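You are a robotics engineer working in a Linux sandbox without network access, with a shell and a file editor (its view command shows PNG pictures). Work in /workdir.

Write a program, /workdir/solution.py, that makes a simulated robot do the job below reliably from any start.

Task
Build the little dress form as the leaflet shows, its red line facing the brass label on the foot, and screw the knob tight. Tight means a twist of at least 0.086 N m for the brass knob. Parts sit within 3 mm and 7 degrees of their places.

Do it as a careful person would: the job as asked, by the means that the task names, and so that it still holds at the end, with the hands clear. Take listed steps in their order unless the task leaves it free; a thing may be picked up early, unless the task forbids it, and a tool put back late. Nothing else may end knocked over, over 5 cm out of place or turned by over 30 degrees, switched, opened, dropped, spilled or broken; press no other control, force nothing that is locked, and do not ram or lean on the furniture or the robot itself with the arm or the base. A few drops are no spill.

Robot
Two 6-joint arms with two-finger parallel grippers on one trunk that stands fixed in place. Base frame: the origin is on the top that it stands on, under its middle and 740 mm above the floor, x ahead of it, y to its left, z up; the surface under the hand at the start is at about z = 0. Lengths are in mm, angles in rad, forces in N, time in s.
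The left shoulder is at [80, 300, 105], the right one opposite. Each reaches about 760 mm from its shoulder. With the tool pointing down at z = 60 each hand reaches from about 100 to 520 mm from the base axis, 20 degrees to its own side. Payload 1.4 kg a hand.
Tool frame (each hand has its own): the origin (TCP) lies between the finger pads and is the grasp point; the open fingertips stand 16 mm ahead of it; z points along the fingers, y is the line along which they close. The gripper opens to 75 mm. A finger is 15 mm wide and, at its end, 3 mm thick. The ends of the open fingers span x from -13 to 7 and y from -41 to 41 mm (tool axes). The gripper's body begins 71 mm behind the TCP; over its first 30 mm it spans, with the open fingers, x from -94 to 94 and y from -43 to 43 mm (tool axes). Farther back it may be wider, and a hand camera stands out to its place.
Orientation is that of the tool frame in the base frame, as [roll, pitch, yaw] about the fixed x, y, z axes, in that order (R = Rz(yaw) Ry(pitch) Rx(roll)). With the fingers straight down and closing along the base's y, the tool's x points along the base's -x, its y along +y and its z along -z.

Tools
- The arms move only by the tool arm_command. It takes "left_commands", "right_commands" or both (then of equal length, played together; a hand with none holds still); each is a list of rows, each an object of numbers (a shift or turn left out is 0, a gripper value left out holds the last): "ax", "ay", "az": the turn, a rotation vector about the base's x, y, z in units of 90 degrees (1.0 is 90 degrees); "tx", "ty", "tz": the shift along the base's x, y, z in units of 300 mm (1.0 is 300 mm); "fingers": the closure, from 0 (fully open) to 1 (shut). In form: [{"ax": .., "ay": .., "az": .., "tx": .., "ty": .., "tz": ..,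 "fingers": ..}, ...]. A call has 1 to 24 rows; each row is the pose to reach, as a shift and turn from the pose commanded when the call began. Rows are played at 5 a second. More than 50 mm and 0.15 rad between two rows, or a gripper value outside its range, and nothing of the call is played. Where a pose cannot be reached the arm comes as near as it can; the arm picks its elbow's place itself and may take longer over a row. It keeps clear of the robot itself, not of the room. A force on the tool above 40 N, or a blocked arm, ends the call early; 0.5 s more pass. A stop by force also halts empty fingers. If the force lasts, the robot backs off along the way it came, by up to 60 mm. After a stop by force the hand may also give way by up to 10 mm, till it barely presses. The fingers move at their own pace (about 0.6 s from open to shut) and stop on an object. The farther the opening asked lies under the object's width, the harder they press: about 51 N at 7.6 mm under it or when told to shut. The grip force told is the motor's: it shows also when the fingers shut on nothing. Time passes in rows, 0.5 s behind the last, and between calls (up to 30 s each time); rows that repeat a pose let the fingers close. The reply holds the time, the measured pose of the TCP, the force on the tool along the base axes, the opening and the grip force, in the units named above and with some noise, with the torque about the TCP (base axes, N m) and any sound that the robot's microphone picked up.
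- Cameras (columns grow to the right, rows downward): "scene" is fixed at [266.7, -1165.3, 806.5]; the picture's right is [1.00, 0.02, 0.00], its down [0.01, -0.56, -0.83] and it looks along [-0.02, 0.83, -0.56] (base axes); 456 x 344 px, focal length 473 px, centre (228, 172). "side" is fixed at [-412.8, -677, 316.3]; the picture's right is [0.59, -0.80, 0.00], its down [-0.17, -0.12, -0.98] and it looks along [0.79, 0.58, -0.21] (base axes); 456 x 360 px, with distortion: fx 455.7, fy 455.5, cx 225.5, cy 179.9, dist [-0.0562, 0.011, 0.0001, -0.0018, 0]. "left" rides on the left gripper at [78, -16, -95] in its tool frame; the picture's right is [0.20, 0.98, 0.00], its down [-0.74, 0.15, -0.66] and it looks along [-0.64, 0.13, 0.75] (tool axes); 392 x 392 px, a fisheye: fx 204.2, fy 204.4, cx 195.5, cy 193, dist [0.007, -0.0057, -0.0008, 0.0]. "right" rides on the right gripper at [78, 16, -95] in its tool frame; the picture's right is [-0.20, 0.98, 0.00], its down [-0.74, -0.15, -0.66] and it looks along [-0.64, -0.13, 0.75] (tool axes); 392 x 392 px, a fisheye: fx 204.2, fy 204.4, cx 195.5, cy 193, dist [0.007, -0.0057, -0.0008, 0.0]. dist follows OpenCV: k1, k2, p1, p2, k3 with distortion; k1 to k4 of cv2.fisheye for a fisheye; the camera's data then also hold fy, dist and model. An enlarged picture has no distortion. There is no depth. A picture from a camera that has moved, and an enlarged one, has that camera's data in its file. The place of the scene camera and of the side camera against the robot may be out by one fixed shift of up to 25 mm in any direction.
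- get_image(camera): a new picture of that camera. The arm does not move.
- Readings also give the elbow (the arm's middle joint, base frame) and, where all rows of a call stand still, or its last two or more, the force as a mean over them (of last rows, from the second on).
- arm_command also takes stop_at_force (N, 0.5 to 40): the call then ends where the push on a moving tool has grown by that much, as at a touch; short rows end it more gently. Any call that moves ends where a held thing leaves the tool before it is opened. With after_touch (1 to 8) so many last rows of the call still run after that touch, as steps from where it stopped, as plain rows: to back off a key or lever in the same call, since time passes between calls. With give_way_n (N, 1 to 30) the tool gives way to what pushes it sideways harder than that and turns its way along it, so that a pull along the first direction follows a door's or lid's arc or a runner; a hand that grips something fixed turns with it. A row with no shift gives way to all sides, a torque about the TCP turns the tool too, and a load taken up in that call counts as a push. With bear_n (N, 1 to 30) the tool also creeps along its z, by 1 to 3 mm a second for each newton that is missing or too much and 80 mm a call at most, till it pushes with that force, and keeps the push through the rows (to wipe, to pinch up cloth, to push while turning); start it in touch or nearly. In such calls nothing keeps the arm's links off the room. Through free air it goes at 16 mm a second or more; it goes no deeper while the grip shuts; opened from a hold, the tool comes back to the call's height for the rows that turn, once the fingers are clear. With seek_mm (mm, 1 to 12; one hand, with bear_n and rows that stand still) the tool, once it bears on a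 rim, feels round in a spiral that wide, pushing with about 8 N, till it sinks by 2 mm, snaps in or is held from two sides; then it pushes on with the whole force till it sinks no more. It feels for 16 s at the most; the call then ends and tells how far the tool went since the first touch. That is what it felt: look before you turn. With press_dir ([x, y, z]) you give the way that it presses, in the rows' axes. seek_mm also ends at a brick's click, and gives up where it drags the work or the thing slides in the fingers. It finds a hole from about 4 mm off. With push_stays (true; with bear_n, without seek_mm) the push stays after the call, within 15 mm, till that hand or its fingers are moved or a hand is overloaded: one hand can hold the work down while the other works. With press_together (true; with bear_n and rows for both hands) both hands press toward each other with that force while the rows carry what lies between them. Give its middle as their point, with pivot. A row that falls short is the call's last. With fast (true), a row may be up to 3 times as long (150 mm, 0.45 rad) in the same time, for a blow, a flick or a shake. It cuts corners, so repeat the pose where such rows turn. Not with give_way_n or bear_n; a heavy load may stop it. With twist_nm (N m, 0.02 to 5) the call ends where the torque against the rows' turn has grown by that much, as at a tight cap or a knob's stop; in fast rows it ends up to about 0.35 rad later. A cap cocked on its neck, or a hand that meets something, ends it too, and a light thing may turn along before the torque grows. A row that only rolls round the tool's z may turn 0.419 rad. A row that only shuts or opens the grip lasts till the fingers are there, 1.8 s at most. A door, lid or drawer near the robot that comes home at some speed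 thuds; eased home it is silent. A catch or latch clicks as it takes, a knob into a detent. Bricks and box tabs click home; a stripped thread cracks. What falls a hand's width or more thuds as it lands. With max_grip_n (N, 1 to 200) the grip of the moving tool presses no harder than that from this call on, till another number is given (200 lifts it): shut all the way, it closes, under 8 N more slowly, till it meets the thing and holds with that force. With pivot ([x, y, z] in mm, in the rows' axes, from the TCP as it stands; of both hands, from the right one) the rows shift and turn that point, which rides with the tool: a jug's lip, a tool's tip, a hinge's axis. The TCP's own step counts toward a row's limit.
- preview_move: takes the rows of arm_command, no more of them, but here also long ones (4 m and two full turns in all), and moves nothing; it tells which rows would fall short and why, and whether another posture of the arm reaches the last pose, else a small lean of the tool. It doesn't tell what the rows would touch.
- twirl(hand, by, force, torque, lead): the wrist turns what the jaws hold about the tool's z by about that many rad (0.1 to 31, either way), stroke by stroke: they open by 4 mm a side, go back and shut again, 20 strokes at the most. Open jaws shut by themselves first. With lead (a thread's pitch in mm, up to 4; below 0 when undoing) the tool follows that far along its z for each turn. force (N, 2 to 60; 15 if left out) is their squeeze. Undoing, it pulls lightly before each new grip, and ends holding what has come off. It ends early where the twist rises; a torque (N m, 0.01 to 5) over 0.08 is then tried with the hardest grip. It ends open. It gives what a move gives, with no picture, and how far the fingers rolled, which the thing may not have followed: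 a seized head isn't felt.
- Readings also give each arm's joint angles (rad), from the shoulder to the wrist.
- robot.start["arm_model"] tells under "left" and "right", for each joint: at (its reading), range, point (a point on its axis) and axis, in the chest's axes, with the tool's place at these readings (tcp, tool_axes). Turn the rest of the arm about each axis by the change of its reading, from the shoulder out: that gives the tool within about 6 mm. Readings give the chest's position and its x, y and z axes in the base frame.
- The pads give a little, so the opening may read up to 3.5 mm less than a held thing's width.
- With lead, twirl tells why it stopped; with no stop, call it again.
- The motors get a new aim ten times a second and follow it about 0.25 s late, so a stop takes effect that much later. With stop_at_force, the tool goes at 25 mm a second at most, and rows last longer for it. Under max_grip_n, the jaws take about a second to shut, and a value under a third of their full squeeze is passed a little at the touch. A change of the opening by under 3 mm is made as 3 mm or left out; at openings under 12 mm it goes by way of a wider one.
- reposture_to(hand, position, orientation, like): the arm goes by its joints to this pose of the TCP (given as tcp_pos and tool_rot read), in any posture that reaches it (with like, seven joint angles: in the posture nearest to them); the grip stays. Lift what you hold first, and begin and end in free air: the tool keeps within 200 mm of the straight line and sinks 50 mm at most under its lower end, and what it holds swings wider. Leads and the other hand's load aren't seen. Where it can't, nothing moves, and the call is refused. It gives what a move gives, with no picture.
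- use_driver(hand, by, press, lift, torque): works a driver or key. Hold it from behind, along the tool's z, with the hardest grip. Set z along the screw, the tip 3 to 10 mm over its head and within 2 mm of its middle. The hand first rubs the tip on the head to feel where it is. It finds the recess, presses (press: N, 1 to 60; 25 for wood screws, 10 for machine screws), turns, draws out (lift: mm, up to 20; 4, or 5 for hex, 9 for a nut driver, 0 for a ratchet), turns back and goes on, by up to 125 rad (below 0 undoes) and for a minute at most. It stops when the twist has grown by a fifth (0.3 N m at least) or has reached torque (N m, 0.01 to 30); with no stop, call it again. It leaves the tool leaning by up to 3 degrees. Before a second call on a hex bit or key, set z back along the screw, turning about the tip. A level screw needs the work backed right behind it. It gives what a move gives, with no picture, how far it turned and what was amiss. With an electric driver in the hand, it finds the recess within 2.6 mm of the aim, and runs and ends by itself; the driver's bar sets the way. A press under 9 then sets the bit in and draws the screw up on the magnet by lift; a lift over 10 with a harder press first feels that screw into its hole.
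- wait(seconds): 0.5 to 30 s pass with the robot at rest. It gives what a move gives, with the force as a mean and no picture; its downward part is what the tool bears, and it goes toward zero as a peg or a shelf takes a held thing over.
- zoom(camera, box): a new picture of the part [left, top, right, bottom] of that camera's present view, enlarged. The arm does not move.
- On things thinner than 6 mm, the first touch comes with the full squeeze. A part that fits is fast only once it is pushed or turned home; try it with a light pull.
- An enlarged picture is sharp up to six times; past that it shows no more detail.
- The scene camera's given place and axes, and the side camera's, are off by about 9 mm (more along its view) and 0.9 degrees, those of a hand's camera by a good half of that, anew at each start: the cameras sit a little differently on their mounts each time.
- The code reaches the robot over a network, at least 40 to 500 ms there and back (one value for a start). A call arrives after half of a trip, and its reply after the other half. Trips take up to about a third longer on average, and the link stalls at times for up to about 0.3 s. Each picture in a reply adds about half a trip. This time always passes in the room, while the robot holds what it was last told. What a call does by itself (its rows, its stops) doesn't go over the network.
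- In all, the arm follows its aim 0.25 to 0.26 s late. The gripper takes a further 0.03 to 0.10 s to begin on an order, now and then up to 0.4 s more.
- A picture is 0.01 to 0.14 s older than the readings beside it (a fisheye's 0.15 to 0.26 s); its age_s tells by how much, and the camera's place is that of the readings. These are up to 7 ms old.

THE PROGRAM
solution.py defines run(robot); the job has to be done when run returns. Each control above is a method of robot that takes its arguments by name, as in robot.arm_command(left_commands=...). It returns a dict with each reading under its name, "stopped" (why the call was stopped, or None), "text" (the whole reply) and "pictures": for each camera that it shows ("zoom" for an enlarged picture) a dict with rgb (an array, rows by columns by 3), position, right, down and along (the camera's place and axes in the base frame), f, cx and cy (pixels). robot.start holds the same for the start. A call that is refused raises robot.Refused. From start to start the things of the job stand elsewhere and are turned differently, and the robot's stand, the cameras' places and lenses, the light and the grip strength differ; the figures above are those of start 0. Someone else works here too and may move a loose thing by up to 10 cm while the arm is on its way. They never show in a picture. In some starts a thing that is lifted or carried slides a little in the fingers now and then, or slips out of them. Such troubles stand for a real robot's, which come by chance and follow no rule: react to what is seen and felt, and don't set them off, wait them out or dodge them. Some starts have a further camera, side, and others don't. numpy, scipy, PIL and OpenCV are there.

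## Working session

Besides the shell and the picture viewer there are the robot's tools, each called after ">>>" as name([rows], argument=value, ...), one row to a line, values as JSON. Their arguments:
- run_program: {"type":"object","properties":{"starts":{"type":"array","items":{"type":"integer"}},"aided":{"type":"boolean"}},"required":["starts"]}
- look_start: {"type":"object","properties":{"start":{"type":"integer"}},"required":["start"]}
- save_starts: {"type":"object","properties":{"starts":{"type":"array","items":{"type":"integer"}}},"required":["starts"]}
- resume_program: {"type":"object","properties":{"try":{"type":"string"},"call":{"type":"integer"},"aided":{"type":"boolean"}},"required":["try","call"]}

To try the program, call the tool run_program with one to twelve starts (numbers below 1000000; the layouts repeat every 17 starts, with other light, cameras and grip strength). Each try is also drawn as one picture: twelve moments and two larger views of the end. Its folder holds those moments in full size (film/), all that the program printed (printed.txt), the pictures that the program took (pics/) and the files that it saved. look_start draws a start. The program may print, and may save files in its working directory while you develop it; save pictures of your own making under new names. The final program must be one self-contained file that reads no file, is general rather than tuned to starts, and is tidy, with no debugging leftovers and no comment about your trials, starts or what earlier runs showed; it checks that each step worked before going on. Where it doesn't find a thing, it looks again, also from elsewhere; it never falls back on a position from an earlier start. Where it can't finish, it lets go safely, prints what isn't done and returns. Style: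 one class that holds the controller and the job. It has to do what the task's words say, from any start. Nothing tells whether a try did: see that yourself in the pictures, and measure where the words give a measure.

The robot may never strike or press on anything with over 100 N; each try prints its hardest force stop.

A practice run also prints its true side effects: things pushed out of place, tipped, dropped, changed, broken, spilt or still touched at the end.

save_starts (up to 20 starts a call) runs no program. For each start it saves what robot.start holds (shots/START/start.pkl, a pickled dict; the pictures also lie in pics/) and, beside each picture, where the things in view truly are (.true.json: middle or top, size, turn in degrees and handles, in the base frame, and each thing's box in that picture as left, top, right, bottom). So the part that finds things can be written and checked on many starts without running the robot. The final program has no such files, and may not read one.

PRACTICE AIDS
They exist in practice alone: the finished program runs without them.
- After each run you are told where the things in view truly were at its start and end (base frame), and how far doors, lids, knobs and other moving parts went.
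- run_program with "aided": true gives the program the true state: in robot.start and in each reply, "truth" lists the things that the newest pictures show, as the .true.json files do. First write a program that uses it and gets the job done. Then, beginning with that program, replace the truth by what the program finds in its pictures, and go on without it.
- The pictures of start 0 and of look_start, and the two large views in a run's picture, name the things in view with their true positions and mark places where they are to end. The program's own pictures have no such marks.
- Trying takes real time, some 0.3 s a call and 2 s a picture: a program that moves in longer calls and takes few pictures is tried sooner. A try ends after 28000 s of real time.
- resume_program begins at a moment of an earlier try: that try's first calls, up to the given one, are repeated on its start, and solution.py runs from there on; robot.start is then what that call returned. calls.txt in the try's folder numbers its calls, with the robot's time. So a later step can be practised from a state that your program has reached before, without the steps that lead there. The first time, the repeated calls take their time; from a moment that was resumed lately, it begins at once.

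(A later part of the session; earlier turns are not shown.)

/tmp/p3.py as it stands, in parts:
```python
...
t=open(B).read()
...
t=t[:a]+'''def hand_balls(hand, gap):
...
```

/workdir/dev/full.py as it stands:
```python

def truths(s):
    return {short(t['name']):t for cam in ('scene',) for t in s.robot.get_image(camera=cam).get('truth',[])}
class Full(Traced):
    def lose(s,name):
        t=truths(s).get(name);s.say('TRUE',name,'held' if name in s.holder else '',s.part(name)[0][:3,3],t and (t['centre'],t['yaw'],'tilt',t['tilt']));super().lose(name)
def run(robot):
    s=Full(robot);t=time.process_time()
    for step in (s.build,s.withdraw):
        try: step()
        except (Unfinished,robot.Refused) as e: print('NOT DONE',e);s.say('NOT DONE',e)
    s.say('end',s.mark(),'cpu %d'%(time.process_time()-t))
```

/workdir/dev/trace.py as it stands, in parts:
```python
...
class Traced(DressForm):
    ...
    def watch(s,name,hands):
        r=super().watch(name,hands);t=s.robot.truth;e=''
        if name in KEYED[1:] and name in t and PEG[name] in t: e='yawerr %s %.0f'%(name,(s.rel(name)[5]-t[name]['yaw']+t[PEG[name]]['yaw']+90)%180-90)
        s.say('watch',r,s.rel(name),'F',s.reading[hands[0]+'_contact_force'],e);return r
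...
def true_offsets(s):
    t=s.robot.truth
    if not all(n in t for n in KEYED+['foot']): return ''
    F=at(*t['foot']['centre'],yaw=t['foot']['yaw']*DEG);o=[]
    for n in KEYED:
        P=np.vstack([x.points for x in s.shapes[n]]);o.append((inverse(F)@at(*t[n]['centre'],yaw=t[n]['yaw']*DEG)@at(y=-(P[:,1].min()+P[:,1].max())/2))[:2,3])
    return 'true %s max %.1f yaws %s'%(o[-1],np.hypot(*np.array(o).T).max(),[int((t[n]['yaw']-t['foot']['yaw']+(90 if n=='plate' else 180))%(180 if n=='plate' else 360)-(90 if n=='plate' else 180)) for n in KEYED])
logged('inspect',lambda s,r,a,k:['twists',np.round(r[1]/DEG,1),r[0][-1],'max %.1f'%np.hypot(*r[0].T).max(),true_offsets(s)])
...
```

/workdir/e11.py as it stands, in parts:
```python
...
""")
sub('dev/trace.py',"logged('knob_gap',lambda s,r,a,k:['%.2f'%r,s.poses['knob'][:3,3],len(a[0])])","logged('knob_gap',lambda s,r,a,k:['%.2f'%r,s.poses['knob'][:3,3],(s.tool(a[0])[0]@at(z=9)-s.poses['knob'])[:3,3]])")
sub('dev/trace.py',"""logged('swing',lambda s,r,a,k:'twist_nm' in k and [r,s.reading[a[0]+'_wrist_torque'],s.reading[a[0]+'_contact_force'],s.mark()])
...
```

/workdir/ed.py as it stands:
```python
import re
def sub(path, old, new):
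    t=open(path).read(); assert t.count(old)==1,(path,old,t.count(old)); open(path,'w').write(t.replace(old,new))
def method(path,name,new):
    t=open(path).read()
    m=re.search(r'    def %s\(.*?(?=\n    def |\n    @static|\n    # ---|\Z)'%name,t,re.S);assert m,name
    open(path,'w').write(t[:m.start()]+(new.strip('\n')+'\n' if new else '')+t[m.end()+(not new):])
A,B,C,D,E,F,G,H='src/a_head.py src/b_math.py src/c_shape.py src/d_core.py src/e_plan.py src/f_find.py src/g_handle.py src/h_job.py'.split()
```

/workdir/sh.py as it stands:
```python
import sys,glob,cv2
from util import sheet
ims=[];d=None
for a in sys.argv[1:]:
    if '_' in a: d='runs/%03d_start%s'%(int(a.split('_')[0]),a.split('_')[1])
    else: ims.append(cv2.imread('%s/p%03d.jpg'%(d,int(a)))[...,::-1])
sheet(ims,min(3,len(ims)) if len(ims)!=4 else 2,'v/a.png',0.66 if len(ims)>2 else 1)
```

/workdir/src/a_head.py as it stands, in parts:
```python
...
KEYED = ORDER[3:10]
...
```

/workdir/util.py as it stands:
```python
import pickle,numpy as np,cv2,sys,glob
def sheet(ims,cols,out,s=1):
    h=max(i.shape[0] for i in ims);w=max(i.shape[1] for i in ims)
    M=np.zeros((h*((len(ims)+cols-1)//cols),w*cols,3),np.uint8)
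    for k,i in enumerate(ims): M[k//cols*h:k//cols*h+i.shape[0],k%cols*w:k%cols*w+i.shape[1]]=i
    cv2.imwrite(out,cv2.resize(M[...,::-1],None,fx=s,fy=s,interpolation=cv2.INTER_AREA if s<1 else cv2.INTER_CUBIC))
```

```bash
cd /workdir && W=170 ./lg 58 54 '.' | head -24; W=170 ./lg 58 54 '.' | tail -42; python sh.py 58_54 247 248 249 250 251 252 253 254
```

```text
  1495 finish #908
  1506  take_view FAILED left
  1522  take_view FAILED left
  1542  inspect twists [ 0.6  0.7 -4.5 -5.8 -4.7 -2.8 -2.9] [1.11 1.61] max 2.0 true [-2.4 -0.1] max 2.4 yaws [0, 0, 0, 0, 0, 0, 1]
  1550  knob_gap 5.65 [217.46 191.84 286.75] [ -6.1  -35.11  37.91]
  1553  screw right #935
  1556   knob_gap 5.76 [218.33 193.1  286.7 ] [-2.48 -2.   15.6 ]
  1558   knob_gap 5.68 [218.39 192.77 286.66] [-0.79 -0.61 14.76]
  1560   knob_gap 5.64 [218.14 193.07 286.55] [ 0.12 -0.42 16.32]
  1562   knob_gap 5.71 [218.57 192.83 286.64] [ 0.42  0.06 15.17]
  1567   gap 21.1 28.3
  1582   knob_gap 5.91 [217.68 193.11 286.89] [ 2.52 -2.5  10.49]
  1586   stroke 8 6 4 3 2 4 4 1 4 F [0.8, -2.4, -3.2]
  1589   knob_gap 5.76 [217.97 193.43 286.61] [-1.27  0.1  17.98]
  1591   knob_gap 5.82 [217.72 192.85 286.65] [-1.1  -0.32 15.2 ]
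  1596   gap 21.1 27.4
  1611   knob_gap 6.17 [217.4  193.39 286.92] [ 1.05 -1.49 10.84]
  1615   stroke 2 1 3 1 3 3 6 1 6 F [-0.4, -2.7, -0.7]
  1618   knob_gap 5.70 [217.57 193.25 286.45] [ 0.22  0.97 14.28]
  1620   knob_gap 5.54 [217.24 192.81 286.29] [-1.31  0.23 14.77]
  1622   knob_gap 5.61 [217.1  193.16 286.26] [ 1.38  0.89 10.82]
  1623   knob_gap 5.47 [217.52 192.79 286.14] [ 0.88 -0.14 11.3 ]
  1628   gap 21.0 26.5
  1643   knob_gap 5.46 [216.87 193.06 286.14] [ 0.11 -1.8  13.39]
  2132   knob_gap 1.13 [216.73 192.68 281.61] [ 2.17  0.4  13.54]
  2137   gap 21.1 27.2
  2152   knob_gap 0.95 [216.37 192.68 281.48] [ 1.25 -1.76 11.63]
  2156   stroke 4 5 4 5 8 2 4 7 3 F [0.4, -1.6, 0.4]
  2159   knob_gap 0.90 [216.58 192.94 281.39] [ 2.29 -0.9  13.94]
  2160   knob_gap 0.85 [216.24 192.51 281.34] [ 1.55 -1.46 13.7 ]
  2166   gap 21.1 27.7
  2181   knob_gap 0.67 [216.04 192.5  281.21] [-0.04 -0.36 12.09]
  2184   stroke 6 6 4 2 4 4 4 5 5 F [1.0, -3.0, -1.1]
  2187   knob_gap 0.75 [216.56 192.76 281.23] [-0.99 -0.97 13.43]
  2189   knob_gap 0.62 [216.19 192.24 281.12] [-0.54 -0.39 15.38]
  2191   knob_gap 0.68 [216.29 192.75 281.1 ] [ 0.68  0.11 10.96]
  2196   gap 21.0 27.4
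  2210   knob_gap 0.49 [216.16 192.83 280.93] [ 0.43  1.27 13.55]
  2214   stroke 5 1 6 4 3 3 5 5 5 F [-0.1, -3.4, -0.8]
  2217   knob_gap 0.48 [216.58 192.96 280.88] [-0.22 -1.25 14.8 ]
  2218   knob_gap 0.40 [216.35 192.52 280.79] [-0.05 -0.52 14.89]
  2224   gap 21.1 27.7
  2239   knob_gap 0.55 [216.59 192.75 280.93] [ 0.52  0.64 13.68]
  2242   stroke 7 6 5 -1 3 2 4 4 3 F [-0.4, -2.5, -2.7]
  2245   knob_gap 0.15 [216.77 192.84 280.56] [-0.09 -0.68 15.27]
  2247   knob_gap 0.15 [216.29 192.48 280.53] [ 0.19 -0.92 14.63]
  2252   gap 21.1 26.2
  2266   stroke 5 4 9 9 14 14 16 20 F [0.6, -1.8, -1.0]
  2268   knob_gap -0.07 [216.04 191.83 280.52] [ 0.04 -0.5  14.25]
  2280  arrive right [-7.18 -0.67  9.57]
  2280  take_view FAILED left
  2295  arrive right [-4.61  2.45  6.8 ]
  2295  take_view FAILED left
  2302  arrive right [-0.92  3.27 -6.8 ]
  2311  arrive right [-5.35  1.72  6.01]
  2314  inspect twists [ -3.7  -5.3  -6.7 -10.3 -11.1 -11.9 -14.4] [-0.31  1.69] max 1.7 true [-1.33  0.67] max 1.5 yaws [-3, -5, -8, -9, -11, -13, -15]
  2322  knob_gap 0.12 [216.54 192.28 280.95] [-11.26 -31.51  41.11]
  2325  rock right #1415
  2325   knob_gap -0.09 [216.42 192.   280.81] [ 3.28  0.07 13.66]
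  2327   knob_gap -0.05 [216.38 192.1  280.82] [ 2.88 -0.15 10.7 ]
  2329   knob_gap -0.17 [215.98 192.03 280.72] [ 1.61  0.28 11.01]
  2334   gap 21.4 12.7
  2357  take_view FAILED left
  2372  take_view FAILED left
  2392  inspect twists [-2.3 -2.2 -3.5 -2.6 -2.1 -0.7 -0.7] [-0.46  0.37] max 1.0 true [-0.58 -1.11] max 1.3 yaws [-1, -1, -3, -2, -1, 0, 0]
  2396 end #1450 cpu 25
```

View /workdir/v/a.png

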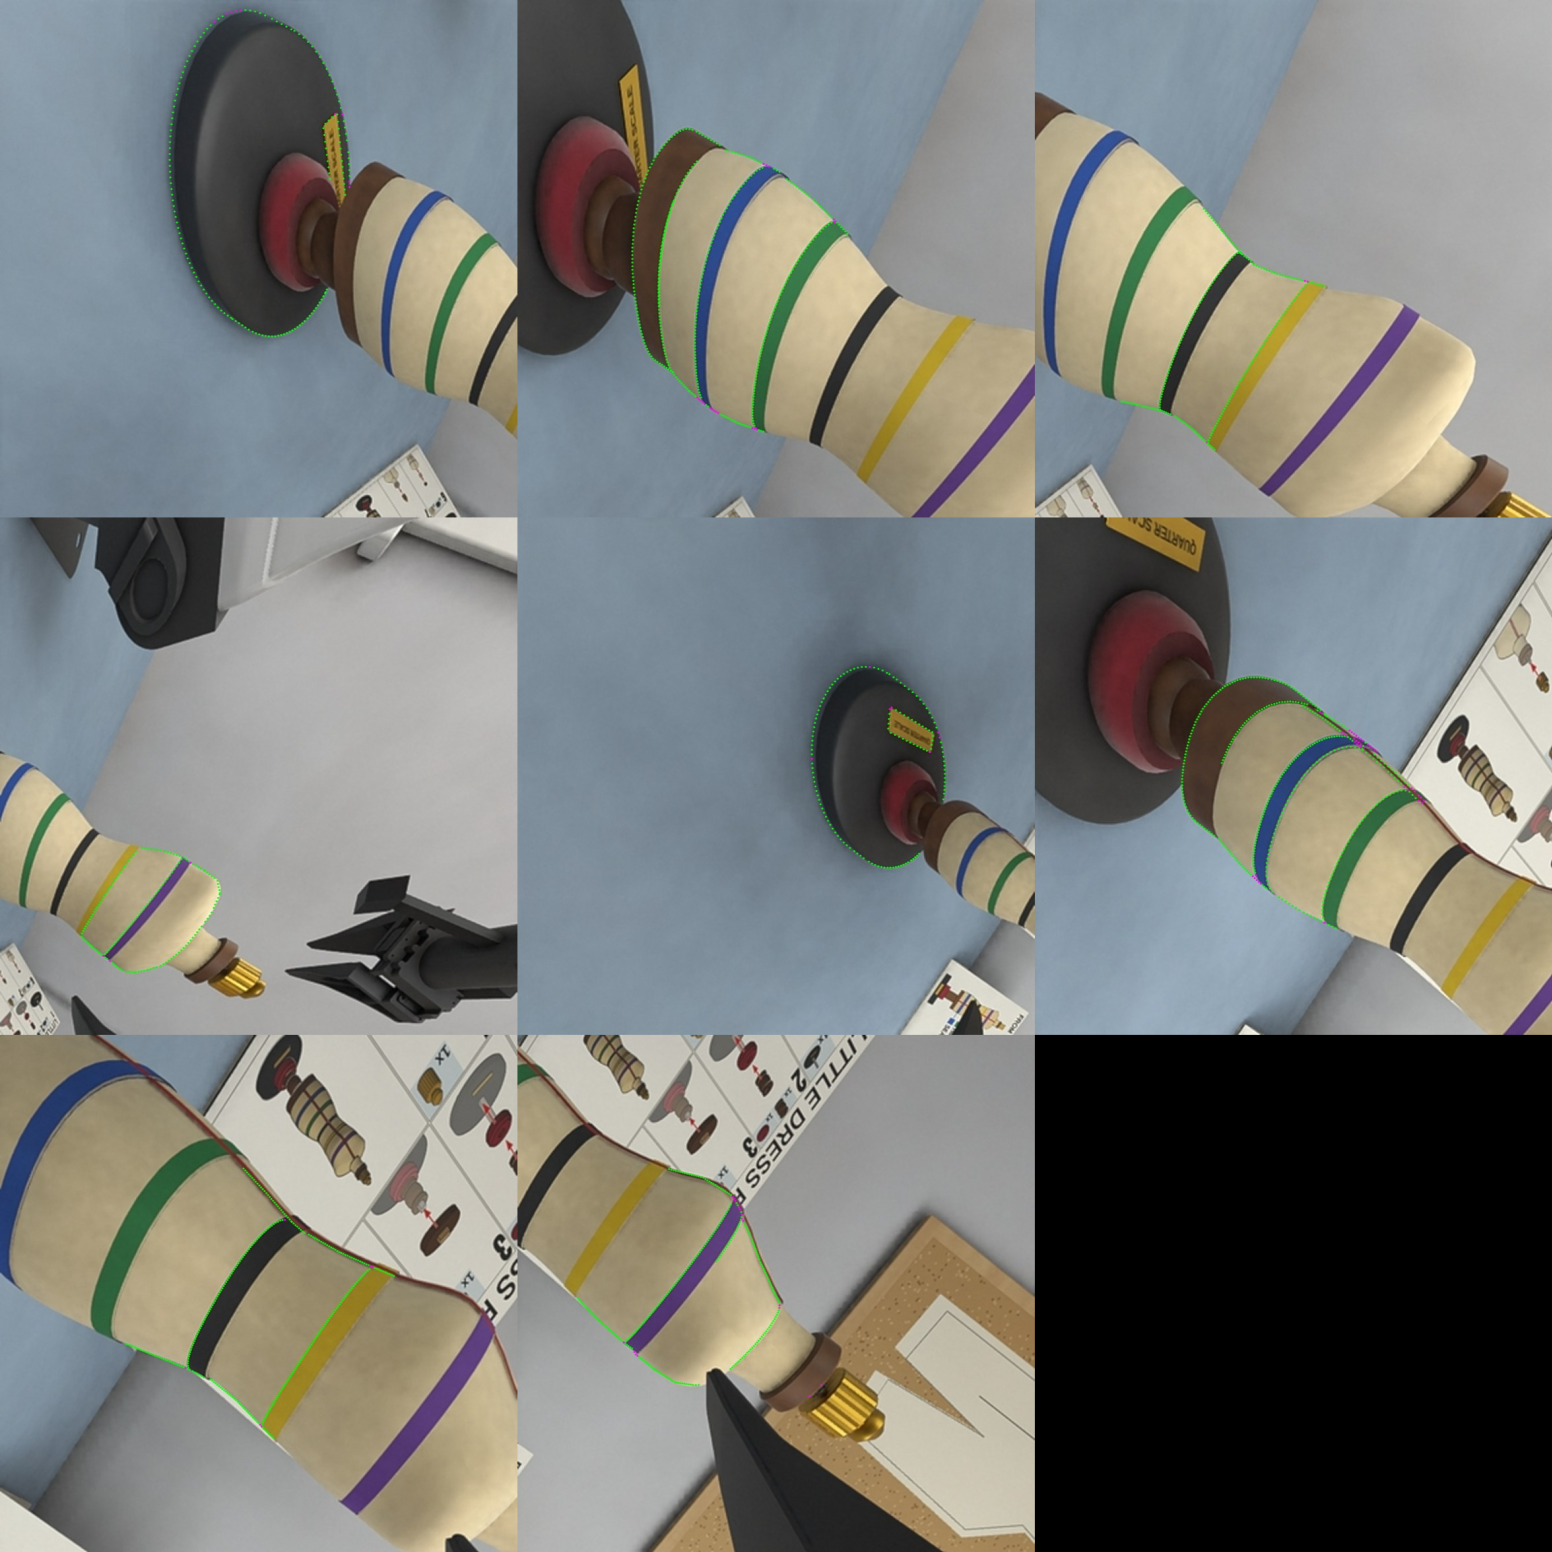

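```bash
cd /workdir && cat > e13.py <<'EOF'
from ed import *
sub('dev/trace.py',"    t=s.robot.truth\n    if not all(n in t for n in KEYED+['foot']): return ''","    t=s.robot.truth\n    if not all(n in t for n in KEYED+['foot','knob']): return ''")
sub('dev/trace.py',"return 'true %s max %.1f yaws %s'%(o[-1],","return 'knob %d true %s max %.1f yaws %s'%((t['knob']['yaw']-t['shoulder']['yaw'])%360,o[-1],")
EOF
PYTHONPATH=. python e13.py; ./mk dev/tools.py dev/trace.py dev/full.py; rm -rf src_ctx11a; cp -r src src_ctx11a; df -h . | tail -1; cat lg
```

```text
/dev/vda        252G   21G   61G  26% /
#!/bin/bash
# lg RUN START [pattern]
grep -v '^ *p[0-9]' $(printf 'runs/%03d_start%s' $1 $2)/log.txt | grep -E "${3:-.}" | cut -c1-${W:-125}
```

>>> run_program(starts=[53,57,59,61,64,65,66,67,68,69,70,71], aided=true)

```text
start 53: the program ran to its end; ended at 2297 s after 1648 calls; force stops 0; side effects: none; picture: runs/059_start53/film.png
truly, at the start (base frame, mm): iron foot middle [324.0, 233.0, 42.0], turned -167.0 degrees; felt ring middle [382.0, 5.0, 9.0], turned 169.0 degrees; turned sleeve middle [426.0, 113.0, 18.0], turned 175.0 degrees; oval plate middle [180.0, -22.0, 11.0], turned -76.0 degrees; seat section middle [360.0, 421.0, 18.0], turned -158.0 degrees; hip section middle [422.0, -152.0, 19.0], turned -18.0 degrees; waist section middle [462.0, 279.0, 18.0], turned -83.0 degrees; midriff section middle [270.0, -158.0, 18.0], turned -13.0 degrees; bust section middle [237.0, 367.0, 20.0], turned -4.0 degrees; shoulder section middle [256.0, -251.0, 36.0], turned -14.0 degrees; neck section middle [211.0, 87.0, 9.0], turned -103.0 degrees; neck disc middle [198.0, 214.0, 5.0], turned 35.0 degrees; brass knob middle [481.0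, 144.0, 11.0], turned -117.0 degrees; figure card middle [595.0, -188.0, 120.0], turned -93.0 degrees; leaflet middle [643.0, 451.0, 133.0], turned -92.0 degrees
truly, at the end (base frame, mm): iron foot middle [324.0, 233.0, 42.0], turned -167.0 degrees; felt ring middle [325.0, 233.0, 29.0], turned -163.0 degrees; turned sleeve middle [325.0, 233.0, 56.0], turned -178.0 degrees; oval plate middle [324.0, 233.0, 85.0], turned 13.0 degrees; seat section middle [324.0, 231.0, 104.0], turned -167.0 degrees; hip section middle [324.0, 230.0, 131.0], turned -169.0 degrees; waist section middle [324.0, 231.0, 158.0], turned -168.0 degrees; midriff section middle [324.0, 233.0, 184.0], turned -166.0 degrees; bust section middle [323.0, 236.0, 212.0], turned -166.0 degrees; shoulder section middle [324.0, 235.0, 258.0], turned -166.0 degrees; neck section middle [325.0, 233.0, 262.0], turned -45.0 degrees; neck disc middle [325.0, 233.0, 276.0], turned 125.0 degrees; brass knob middle [324.0, 233.0, 295.0], turned 155.0 degrees

start 57: the program ran to its end; ended at 2016 s after 1357 calls; force stops 0; side effects: none; picture: runs/059_start57/film.png
truly, at the start (base frame, mm): iron foot middle [185.0, 157.0, 42.0], turned -109.0 degrees; felt ring middle [450.0, -308.0, 9.0], turned 133.0 degrees; turned sleeve middle [338.0, 217.0, 18.0], turned -93.0 degrees; oval plate middle [404.0, 91.0, 11.0], turned 40.0 degrees; seat section middle [486.0, 369.0, 18.0], turned 82.0 degrees; hip section middle [411.0, -23.0, 19.0], turned 135.0 degrees; waist section middle [564.0, 42.0, 18.0], turned 160.0 degrees; midriff section middle [333.0, -195.0, 18.0], turned 159.0 degrees; bust section middle [415.0, 519.0, 20.0], turned -153.0 degrees; shoulder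 section middle [166.0, -152.0, 36.0], turned -78.0 degrees; neck section middle [314.0, 66.0, 9.0], turned -23.0 degrees; neck disc middle [206.0, 315.0, 5.0], turned 23.0 degrees; brass knob middle [385.0, 236.0, 11.0], turned 5.0 degrees; leaflet middle [661.0, 441.0, 133.0], turned -90.0 degrees; figure card middle [668.0, -138.0, 120.0], turned -93.0 degrees
truly, at the end (base frame, mm): iron foot middle [185.0, 157.0, 42.0], turned -109.0 degrees; felt ring middle [186.0, 158.0, 29.0], turned -155.0 degrees; turned sleeve middle [185.0, 158.0, 56.0], turned -79.0 degrees; oval plate middle [185.0, 157.0, 85.0], turned 71.0 degrees; seat section middle [187.0, 156.0, 104.0], turned -107.0 degrees; hip section middle [187.0, 156.0, 131.0], turned -109.0 degrees; waist section middle [185.0, 156.0, 158.0], turned -109.0 degrees; midriff section middle [184.0, 157.0, 184.0], turned -109.0 degrees; bust section middle [182.0, 158.0, 212.0], turned -108.0 degrees; shoulder section middle [182.0, 158.0, 258.0], turned -109.0 degrees; neck section middle [184.0, 156.0, 262.0], turned 19.0 degrees; neck disc middle [184.0, 157.0, 276.0], turned 40.0 degrees; brass knob middle [184.0, 157.0, 295.0], turned 159.0 degrees

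start 59: the program ran to its end; ended at 2404 s after 1391 calls; force stops 0; side effects: none; picture: runs/059_start59/film.png
truly, at the start (base frame, mm): iron foot middle [401.0, 4.0, 42.0], turned -15.0 degrees; felt ring middle [181.0, 41.0, 9.0], turned 29.0 degrees; turned sleeve middle [143.0, 381.0, 18.0], turned 102.0 degrees; oval plate middle [293.0, -266.0, 11.0], turned 88.0 degrees; seat section middle [447.0, 481.0, 18.0], turned -51.0 degrees; hip section middle [445.0, -144.0, 19.0], turned -36.0 degrees; waist section middle [472.0, 236.0, 18.0], turned -173.0 degrees; midriff section middle [205.0, -212.0, 18.0], turned -100.0 degrees; bust section middle [575.0, 90.0, 20.0], turned -172.0 degrees; shoulder section middle [236.0, 183.0, 36.0], turned -178.0 degrees; neck section middle [342.0, 401.0, 9.0], turned -161.0 degrees; neck disc middle [252.0, 468.0, 5.0], turned -81.0 degrees; brass knob middle [317.0, 193.0, 11.0], turned 154.0 degrees; leaflet middle [644.0, 445.0, 133.0], turned -92.0 degrees; figure card middle [662.0, -143.0, 120.0], turned -93.0 degrees
truly, at the end (base frame, mm): iron foot middle [401.0, 4.0, 42.0], turned -16.0 degrees; felt ring middle [401.0, 4.0, 29.0], turned 41.0 degrees; turned sleeve middle [401.0, 4.0, 56.0], turned -71.0 degrees; oval plate middle [401.0, 5.0, 85.0], turned 165.0 degrees; seat section middle [401.0, 6.0, 104.0], turned -15.0 degrees; hip section middle [401.0, 6.0, 131.0], turned -17.0 degrees; waist section middle [401.0, 6.0, 158.0], turned -16.0 degrees; midriff section middle [400.0, 4.0, 184.0], turned -17.0 degrees; bust section middle [399.0, 2.0, 212.0], turned -18.0 degrees; shoulder section middle [400.0, 3.0, 258.0], turned -19.0 degrees; neck section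 middle [401.0, 5.0, 262.0], turned 135.0 degrees; neck disc middle [400.0, 5.0, 276.0], turned -168.0 degrees; brass knob middle [401.0, 5.0, 295.0], turned 121.0 degrees

start 61: the program ran to its end; ended at 3059 s after 1675 calls; force stops 0; side effects: none; picture: runs/059_start61/film.png
truly, at the start (base frame, mm): iron foot middle [134.0, 128.0, 42.0], turned -157.0 degrees; felt ring middle [330.0, -180.0, 9.0], turned -92.0 degrees; turned sleeve middle [267.0, 74.0, 18.0], turned -105.0 degrees; oval plate middle [372.0, -41.0, 11.0], turned -35.0 degrees; seat section middle [244.0, 582.0, 18.0], turned -34.0 degrees; hip section middle [438.0, -158.0, 19.0], turned -77.0 degrees; waist section middle [273.0, 269.0, 18.0], turned -77.0 degrees; midriff section middle [342.0, 110.0, 18.0], turned 116.0 degrees; bust section middle [421.0, 450.0, 20.0], turned 180.0 degrees; shoulder section middle [182.0, -29.0, 36.0], turned -55.0 degrees; neck section middle [424.0, 114.0, 9.0], turned -75.0 degrees; neck disc middle [160.0, 255.0, 5.0], turned -74.0 degrees; brass knob middle [482.0, 83.0, 11.0], turned -145.0 degrees; leaflet middle [609.0, 470.0, 133.0], turned -90.0 degrees; figure card middle [620.0, -58.0, 120.0], turned -90.0 degrees
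truly, at the end (base frame, mm): iron foot middle [134.0, 128.0, 42.0], turned -158.0 degrees; felt ring middle [134.0, 128.0, 29.0], turned -27.0 degrees; turned sleeve middle [134.0, 128.0, 56.0], turned -102.0 degrees; oval plate middle [134.0, 128.0, 85.0], turned 23.0 degrees; seat section middle [135.0, 126.0, 104.0], turned -155.0 degrees; hip section middle [135.0, 126.0, 131.0], turned -157.0 degrees; waist section middle [134.0, 127.0, 158.0], turned -158.0 degrees; midriff section middle [133.0, 128.0, 184.0], turned -159.0 degrees; bust section middle [132.0, 130.0, 212.0], turned -158.0 degrees; shoulder section middle [133.0, 129.0, 258.0], turned -156.0 degrees; neck section middle [133.0, 128.0, 262.0], turned -110.0 degrees; neck disc middle [133.0, 127.0, 276.0], turned -95.0 degrees; brass knob middle [133.0, 128.0, 295.0], turned -105.0 degrees

start 64: the program ran to its end; ended at 2205 s after 1491 calls; force stops 0; side effects: none; picture: runs/059_start64/film.png
truly, at the start (base frame, mm): iron foot middle [298.0, 233.0, 42.0], turned -90.0 degrees; felt ring middle [233.0, 15.0, 9.0], turned -71.0 degrees; turned sleeve middle [459.0, 181.0, 18.0], turned 88.0 degrees; oval plate middle [402.0, 84.0, 11.0], turned 103.0 degrees; seat section middle [361.0, 446.0, 18.0], turned -113.0 degrees; hip section middle [132.0, 43.0, 19.0], turned 32.0 degrees; waist section middle [483.0, 303.0, 18.0], turned 51.0 degrees; midriff section middle [260.0, -226.0, 18.0], turned -131.0 degrees; bust section middle [482.0, 444.0, 20.0], turned -92.0 degrees; shoulder section middle [487.0, -88.0, 36.0], turned 2.0 degrees; neck section middle [309.0, 338.0, 9.0], turned 100.0 degrees; neck disc middle [198.0, 313.0, 5.0], turned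 162.0 degrees; brass knob middle [510.0, 85.0, 11.0], turned 115.0 degrees; leaflet middle [659.0, 420.0, 133.0], turned -90.0 degrees; figure card middle [668.0, -142.0, 120.0], turned -93.0 degrees
truly, at the end (base frame, mm): iron foot middle [298.0, 233.0, 42.0], turned -90.0 degrees; felt ring middle [298.0, 233.0, 29.0], turned -16.0 degrees; turned sleeve middle [298.0, 233.0, 56.0], turned 92.0 degrees; oval plate middle [297.0, 233.0, 85.0], turned 89.0 degrees; seat section middle [299.0, 232.0, 104.0], turned -90.0 degrees; hip section middle [299.0, 232.0, 131.0], turned -92.0 degrees; waist section middle [298.0, 232.0, 158.0], turned -91.0 degrees; midriff section middle [296.0, 232.0, 184.0], turned -90.0 degrees; bust section middle [294.0, 232.0, 212.0], turned -89.0 degrees; shoulder section middle [296.0, 233.0, 258.0], turned -89.0 degrees; neck section middle [297.0, 233.0, 262.0], turned 140.0 degrees; neck disc middle [298.0, 233.0, 276.0], turned 119.0 degrees; brass knob middle [298.0, 233.0, 295.0], turned 168.0 degrees

start 65: the program ran to its end; ended at 2310 s after 1569 calls; force stops 0; side effects: none; picture: runs/059_start65/film.png
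truly, at the start (base frame, mm): iron foot middle [392.0, 109.0, 42.0], turned 81.0 degrees; felt ring middle [175.0, 79.0, 9.0], turned -136.0 degrees; turned sleeve middle [479.0, -9.0, 18.0], turned -49.0 degrees; oval plate middle [259.0, -217.0, 11.0], turned -134.0 degrees; seat section middle [387.0, 436.0, 18.0], turned 118.0 degrees; hip section middle [403.0, -275.0, 19.0], turned -78.0 degrees; waist section middle [204.0, 191.0, 18.0], turned 70.0 degrees; midriff section middle [464.0, -88.0, 18.0], turned 176.0 degrees; bust section middle [268.0, 364.0, 20.0], turned -109.0 degrees; shoulder section middle [294.0, -47.0, 36.0], turned -25.0 degrees; neck section middle [424.0, 230.0, 9.0], turned 68.0 degrees; neck disc middle [410.0, 319.0, 5.0], turned -122.0 degrees; brass knob middle [523.0, 221.0, 11.0], turned -39.0 degrees; leaflet middle [571.0, 523.0, 133.0], turned -89.0 degrees; figure card middle [634.0, -91.0, 120.0], turned -91.0 degrees
truly, at the end (base frame, mm): iron foot middle [392.0, 109.0, 42.0], turned 81.0 degrees; felt ring middle [393.0, 109.0, 29.0], turned -153.0 degrees; turned sleeve middle [392.0, 110.0, 56.0], turned -39.0 degrees; oval plate middle [391.0, 109.0, 85.0], turned -99.0 degrees; seat section middle [389.0, 110.0, 104.0], turned 81.0 degrees; hip section middle [389.0, 110.0, 131.0], turned 79.0 degrees; waist section middle [390.0, 110.0, 158.0], turned 79.0 degrees; midriff section middle [393.0, 110.0, 184.0], turned 78.0 degrees; bust section middle [395.0, 110.0, 212.0], turned 78.0 degrees; shoulder section middle [394.0, 109.0, 258.0], turned 79.0 degrees; neck section middle [392.0, 110.0, 262.0], turned 47.0 degrees; neck disc middle [391.0, 110.0, 276.0], turned -153.0 degrees; brass knob middle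 [392.0, 110.0, 295.0], turned -156.0 degrees

start 66: the program ran to its end; ended at 2290 s after 1438 calls; force stops 0; side effects: none; picture: runs/059_start66/film.png
truly, at the start (base frame, mm): iron foot middle [274.0, 119.0, 42.0], turned -2.0 degrees; felt ring middle [117.0, 68.0, 9.0], turned 39.0 degrees; turned sleeve middle [452.0, 278.0, 18.0], turned 31.0 degrees; oval plate middle [446.0, -287.0, 11.0], turned -118.0 degrees; seat section middle [336.0, 309.0, 18.0], turned -57.0 degrees; hip section middle [301.0, -14.0, 19.0], turned -163.0 degrees; waist section middle [424.0, -26.0, 18.0], turned -179.0 degrees; midriff section middle [229.0, -156.0, 18.0], turned 15.0 degrees; bust section middle [408.0, 437.0, 20.0], turned -94.0 degrees; shoulder section middle [217.0, -359.0, 36.0], turned 6.0 degrees; neck section middle [205.0, 13.0, 9.0], turned 135.0 degrees; neck disc middle [439.0, 129.0, 5.0], turned -165.0 degrees; brass knob middle [329.0, -89.0, 11.0], turned -165.0 degrees; leaflet middle [605.0, 363.0, 133.0], turned -90.0 degrees; figure card middle [611.0, -60.0, 120.0], turned -86.0 degrees
truly, at the end (base frame, mm): iron foot middle [274.0, 119.0, 42.0], turned -2.0 degrees; felt ring middle [274.0, 118.0, 29.0], turned 40.0 degrees; turned sleeve middle [275.0, 119.0, 56.0], turned 4.0 degrees; oval plate middle [274.0, 118.0, 85.0], turned 176.0 degrees; seat section middle [274.0, 120.0, 104.0], turned -4.0 degrees; hip section middle [274.0, 120.0, 131.0], turned -6.0 degrees; waist section middle [274.0, 119.0, 158.0], turned -4.0 degrees; midriff section middle [274.0, 117.0, 184.0], turned -2.0 degrees; bust section middle [275.0, 115.0, 212.0], turned -2.0 degrees; shoulder section middle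 [275.0, 117.0, 258.0], turned -2.0 degrees; neck section middle [276.0, 119.0, 262.0], turned 169.0 degrees; neck disc middle [275.0, 118.0, 276.0], turned 25.0 degrees; brass knob middle [275.0, 119.0, 295.0], turned -144.0 degrees

start 67: the program ran to its end; ended at 2130 s after 1428 calls; force stops 1, the hardest at 40 N; side effects: none; picture: runs/059_start67/film.png
truly, at the start (base frame, mm): iron foot middle [377.0, 244.0, 42.0], turned 0.0 degrees; felt ring middle [473.0, -82.0, 9.0], turned -11.0 degrees; turned sleeve middle [431.0, 485.0, 18.0], turned 114.0 degrees; oval plate middle [416.0, -207.0, 11.0], turned -91.0 degrees; seat section middle [218.0, 269.0, 18.0], turned 9.0 degrees; hip section middle [342.0, 98.0, 19.0], turned -167.0 degrees; waist section middle [455.0, 38.0, 18.0], turned 56.0 degrees; midriff section middle [163.0, -89.0, 18.0], turned -19.0 degrees; bust section middle [502.0, 241.0, 20.0], turned 127.0 degrees; shoulder section middle [209.0, 123.0, 36.0], turned -169.0 degrees; neck section middle [532.0, 121.0, 9.0], turned 60.0 degrees; neck disc middle [324.0, 365.0, 5.0], turned -75.0 degrees; brass knob middle [386.0, -70.0, 11.0], turned -138.0 degrees; leaflet middle [663.0, 401.0, 133.0], turned -89.0 degrees; figure card middle [650.0, -97.0, 120.0], turned -97.0 degrees
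truly, at the end (base frame, mm): iron foot middle [377.0, 244.0, 42.0], turned 0.0 degrees; felt ring middle [377.0, 244.0, 29.0], turned 67.0 degrees; turned sleeve middle [377.0, 244.0, 56.0], turned 67.0 degrees; oval plate middle [377.0, 244.0, 85.0], turned 2.0 degrees; seat section middle [377.0, 246.0, 104.0], turned 2.0 degrees; hip section middle [377.0, 246.0, 131.0], turned 0.0 degrees; waist section middle [377.0, 245.0, 158.0], turned 1.0 degrees; midriff section middle [377.0, 244.0, 184.0], turned 1.0 degrees; bust section middle [377.0, 242.0, 212.0], turned 1.0 degrees; shoulder section middle [377.0, 243.0, 258.0], turned 0.0 degrees; neck section middle [377.0, 245.0, 262.0], turned 60.0 degrees; neck disc middle [377.0, 245.0, 276.0], turned -67.0 degrees; brass knob middle [377.0, 245.0, 295.0], turned 169.0 degrees

start 68: the program ran to its end; ended at 2447 s after 1473 calls; force stops 0; side effects: none; picture: runs/059_start68/film.png
truly, at the start (base frame, mm): iron foot middle [349.0, -125.0, 42.0], turned 43.0 degrees; felt ring middle [518.0, -171.0, 9.0], turned -58.0 degrees; turned sleeve middle [225.0, -64.0, 18.0], turned 122.0 degrees; oval plate middle [243.0, 67.0, 11.0], turned -122.0 degrees; seat section middle [385.0, 365.0, 18.0], turned 20.0 degrees; hip section middle [407.0, -287.0, 19.0], turned 139.0 degrees; waist section middle [551.0, -76.0, 18.0], turned 98.0 degrees; midriff section middle [185.0, -246.0, 18.0], turned 168.0 degrees; bust section middle [465.0, 114.0, 20.0], turned -89.0 degrees; shoulder section middle [197.0, -402.0, 36.0], turned -118.0 degrees; neck section middle [334.0, 228.0, 9.0], turned 90.0 degrees; neck disc middle [510.0, 232.0, 5.0], turned 18.0 degrees; brass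 knob middle [377.0, -394.0, 11.0], turned -67.0 degrees; leaflet middle [655.0, 259.0, 133.0], turned -91.0 degrees; figure card middle [667.0, -283.0, 120.0], turned -93.0 degrees
truly, at the end (base frame, mm): iron foot middle [349.0, -125.0, 42.0], turned 42.0 degrees; felt ring middle [350.0, -125.0, 29.0], turned -39.0 degrees; turned sleeve middle [350.0, -124.0, 56.0], turned 131.0 degrees; oval plate middle [349.0, -124.0, 85.0], turned -139.0 degrees; seat section middle [348.0, -122.0, 104.0], turned 41.0 degrees; hip section middle [348.0, -122.0, 131.0], turned 39.0 degrees; waist section middle [349.0, -123.0, 158.0], turned 39.0 degrees; midriff section middle [350.0, -124.0, 184.0], turned 39.0 degrees; bust section middle [351.0, -126.0, 212.0], turned 39.0 degrees; shoulder section middle [351.0, -126.0, 258.0], turned 38.0 degrees; neck section middle [349.0, -124.0, 262.0], turned 46.0 degrees; neck disc middle [349.0, -125.0, 276.0], turned 61.0 degrees; brass knob middle [350.0, -124.0, 295.0], turned -164.0 degrees

start 69: the program ran to its end; ended at 2007 s after 1359 calls; force stops 0; side effects: none; picture: runs/059_start69/film.png
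truly, at the start (base frame, mm): iron foot middle [261.0, 35.0, 42.0], turned -140.0 degrees; felt ring middle [528.0, 95.0, 9.0], turned -1.0 degrees; turned sleeve middle [250.0, 184.0, 18.0], turned -48.0 degrees; oval plate middle [228.0, -146.0, 11.0], turned -134.0 degrees; seat section middle [381.0, 430.0, 18.0], turned -6.0 degrees; hip section middle [471.0, -51.0, 19.0], turned 40.0 degrees; waist section middle [434.0, 177.0, 18.0], turned -107.0 degrees; midriff section middle [152.0, -297.0, 18.0], turned 78.0 degrees; bust section middle [328.0, 192.0, 20.0], turned 77.0 degrees; shoulder section middle [419.0, 68.0, 36.0], turned 152.0 degrees; neck section middle [242.0, 334.0, 9.0], turned 20.0 degrees; neck disc middle [392.0, 361.0, 5.0], turned -14.0 degrees; brass knob middle [381.0, -77.0, 11.0], turned 53.0 degrees; leaflet middle [633.0, 379.0, 133.0], turned -85.0 degrees; figure card middle [649.0, -138.0, 120.0], turned -99.0 degrees
truly, at the end (base frame, mm): iron foot middle [261.0, 35.0, 42.0], turned -141.0 degrees; felt ring middle [262.0, 35.0, 29.0], turned -23.0 degrees; turned sleeve middle [261.0, 35.0, 56.0], turned -76.0 degrees; oval plate middle [261.0, 35.0, 85.0], turned -140.0 degrees; seat section middle [262.0, 34.0, 104.0], turned -139.0 degrees; hip section middle [262.0, 33.0, 131.0], turned -142.0 degrees; waist section middle [261.0, 34.0, 158.0], turned -140.0 degrees; midriff section middle [260.0, 36.0, 184.0], turned -139.0 degrees; bust section middle [258.0, 38.0, 212.0], turned -140.0 degrees; shoulder section middle [259.0, 37.0, 258.0], turned -140.0 degrees; neck section middle [260.0, 36.0, 262.0], turned -73.0 degrees; neck disc middle [261.0, 36.0, 276.0], turned -29.0 degrees; brass knob middle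 [260.0, 36.0, 295.0], turned 132.0 degrees

start 70: the program ran to its end; ended at 2402 s after 1379 calls; force stops 0; side effects: none; picture: runs/059_start70/film.png
truly, at the start (base frame, mm): iron foot middle [324.0, 233.0, 42.0], turned -167.0 degrees; felt ring middle [382.0, 5.0, 9.0], turned 169.0 degrees; turned sleeve middle [426.0, 113.0, 18.0], turned 175.0 degrees; oval plate middle [180.0, -22.0, 11.0], turned -76.0 degrees; seat section middle [360.0, 421.0, 18.0], turned -158.0 degrees; hip section middle [422.0, -152.0, 19.0], turned -18.0 degrees; waist section middle [462.0, 279.0, 18.0], turned -83.0 degrees; midriff section middle [270.0, -158.0, 18.0], turned -13.0 degrees; bust section middle [237.0, 367.0, 20.0], turned -4.0 degrees; shoulder section middle [256.0, -251.0, 36.0], turned -14.0 degrees; neck section middle [211.0, 87.0, 9.0], turned -103.0 degrees; neck disc middle [198.0, 214.0, 5.0], turned 35.0 degrees; brass knob middle [481.0, 144.0, 11.0], turned -117.0 degrees; figure card middle [595.0, -188.0, 120.0], turned -93.0 degrees; leaflet middle [643.0, 451.0, 133.0], turned -92.0 degrees
truly, at the end (base frame, mm): iron foot middle [324.0, 233.0, 42.0], turned -167.0 degrees; felt ring middle [325.0, 233.0, 29.0], turned -161.0 degrees; turned sleeve middle [325.0, 233.0, 56.0], turned -174.0 degrees; oval plate middle [324.0, 233.0, 85.0], turned 12.0 degrees; seat section middle [324.0, 231.0, 104.0], turned -166.0 degrees; hip section middle [324.0, 231.0, 131.0], turned -168.0 degrees; waist section middle [324.0, 232.0, 158.0], turned -167.0 degrees; midriff section middle [324.0, 234.0, 184.0], turned -165.0 degrees; bust section middle [323.0, 236.0, 212.0], turned -165.0 degrees; shoulder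 section middle [324.0, 235.0, 258.0], turned -166.0 degrees; neck section middle [324.0, 234.0, 262.0], turned -83.0 degrees; neck disc middle [325.0, 233.0, 276.0], turned 115.0 degrees; brass knob middle [325.0, 233.0, 295.0], turned 159.0 degrees

start 71: the program ran to its end; ended at 2642 s after 1661 calls; force stops 0; side effects: none; picture: runs/059_start71/film.png
truly, at the start (base frame, mm): iron foot middle [221.0, 195.0, 42.0], turned -150.0 degrees; felt ring middle [489.0, 79.0, 9.0], turned -88.0 degrees; turned sleeve middle [468.0, 207.0, 18.0], turned 9.0 degrees; oval plate middle [223.0, 24.0, 11.0], turned 8.0 degrees; seat section middle [257.0, 469.0, 18.0], turned 86.0 degrees; hip section middle [421.0, -103.0, 19.0], turned -77.0 degrees; waist section middle [398.0, 93.0, 18.0], turned -102.0 degrees; midriff section middle [161.0, -173.0, 18.0], turned -85.0 degrees; bust section middle [379.0, 211.0, 20.0], turned -117.0 degrees; shoulder section middle [280.0, -279.0, 36.0], turned 5.0 degrees; neck section middle [552.0, 155.0, 9.0], turned 63.0 degrees; neck disc middle [305.0, 336.0, 5.0], turned -30.0 degrees; brass knob middle [308.0, 18.0, 11.0], turned 32.0 degrees; leaflet middle [665.0, 429.0, 133.0], turned -90.0 degrees; figure card middle [652.0, -71.0, 120.0], turned -96.0 degrees
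truly, at the end (base frame, mm): iron foot middle [221.0, 195.0, 42.0], turned -151.0 degrees; felt ring middle [221.0, 196.0, 29.0], turned -58.0 degrees; turned sleeve middle [222.0, 196.0, 56.0], turned 2.0 degrees; oval plate middle [221.0, 195.0, 85.0], turned 29.0 degrees; seat section middle [222.0, 193.0, 104.0], turned -150.0 degrees; hip section middle [222.0, 193.0, 131.0], turned -151.0 degrees; waist section middle [221.0, 194.0, 158.0], turned -150.0 degrees; midriff section middle [220.0, 196.0, 184.0], turned -150.0 degrees; bust section middle [220.0, 198.0, 212.0], turned -150.0 degrees; shoulder section middle [220.0, 198.0, 258.0], turned -150.0 degrees; neck section middle [221.0, 196.0, 262.0], turned 36.0 degrees; neck disc middle [222.0, 196.0, 276.0], turned -1.0 degrees; brass knob middle [221.0, 196.0, 295.0], turned 120.0 degrees
NOT DONE the sections are not in line
```

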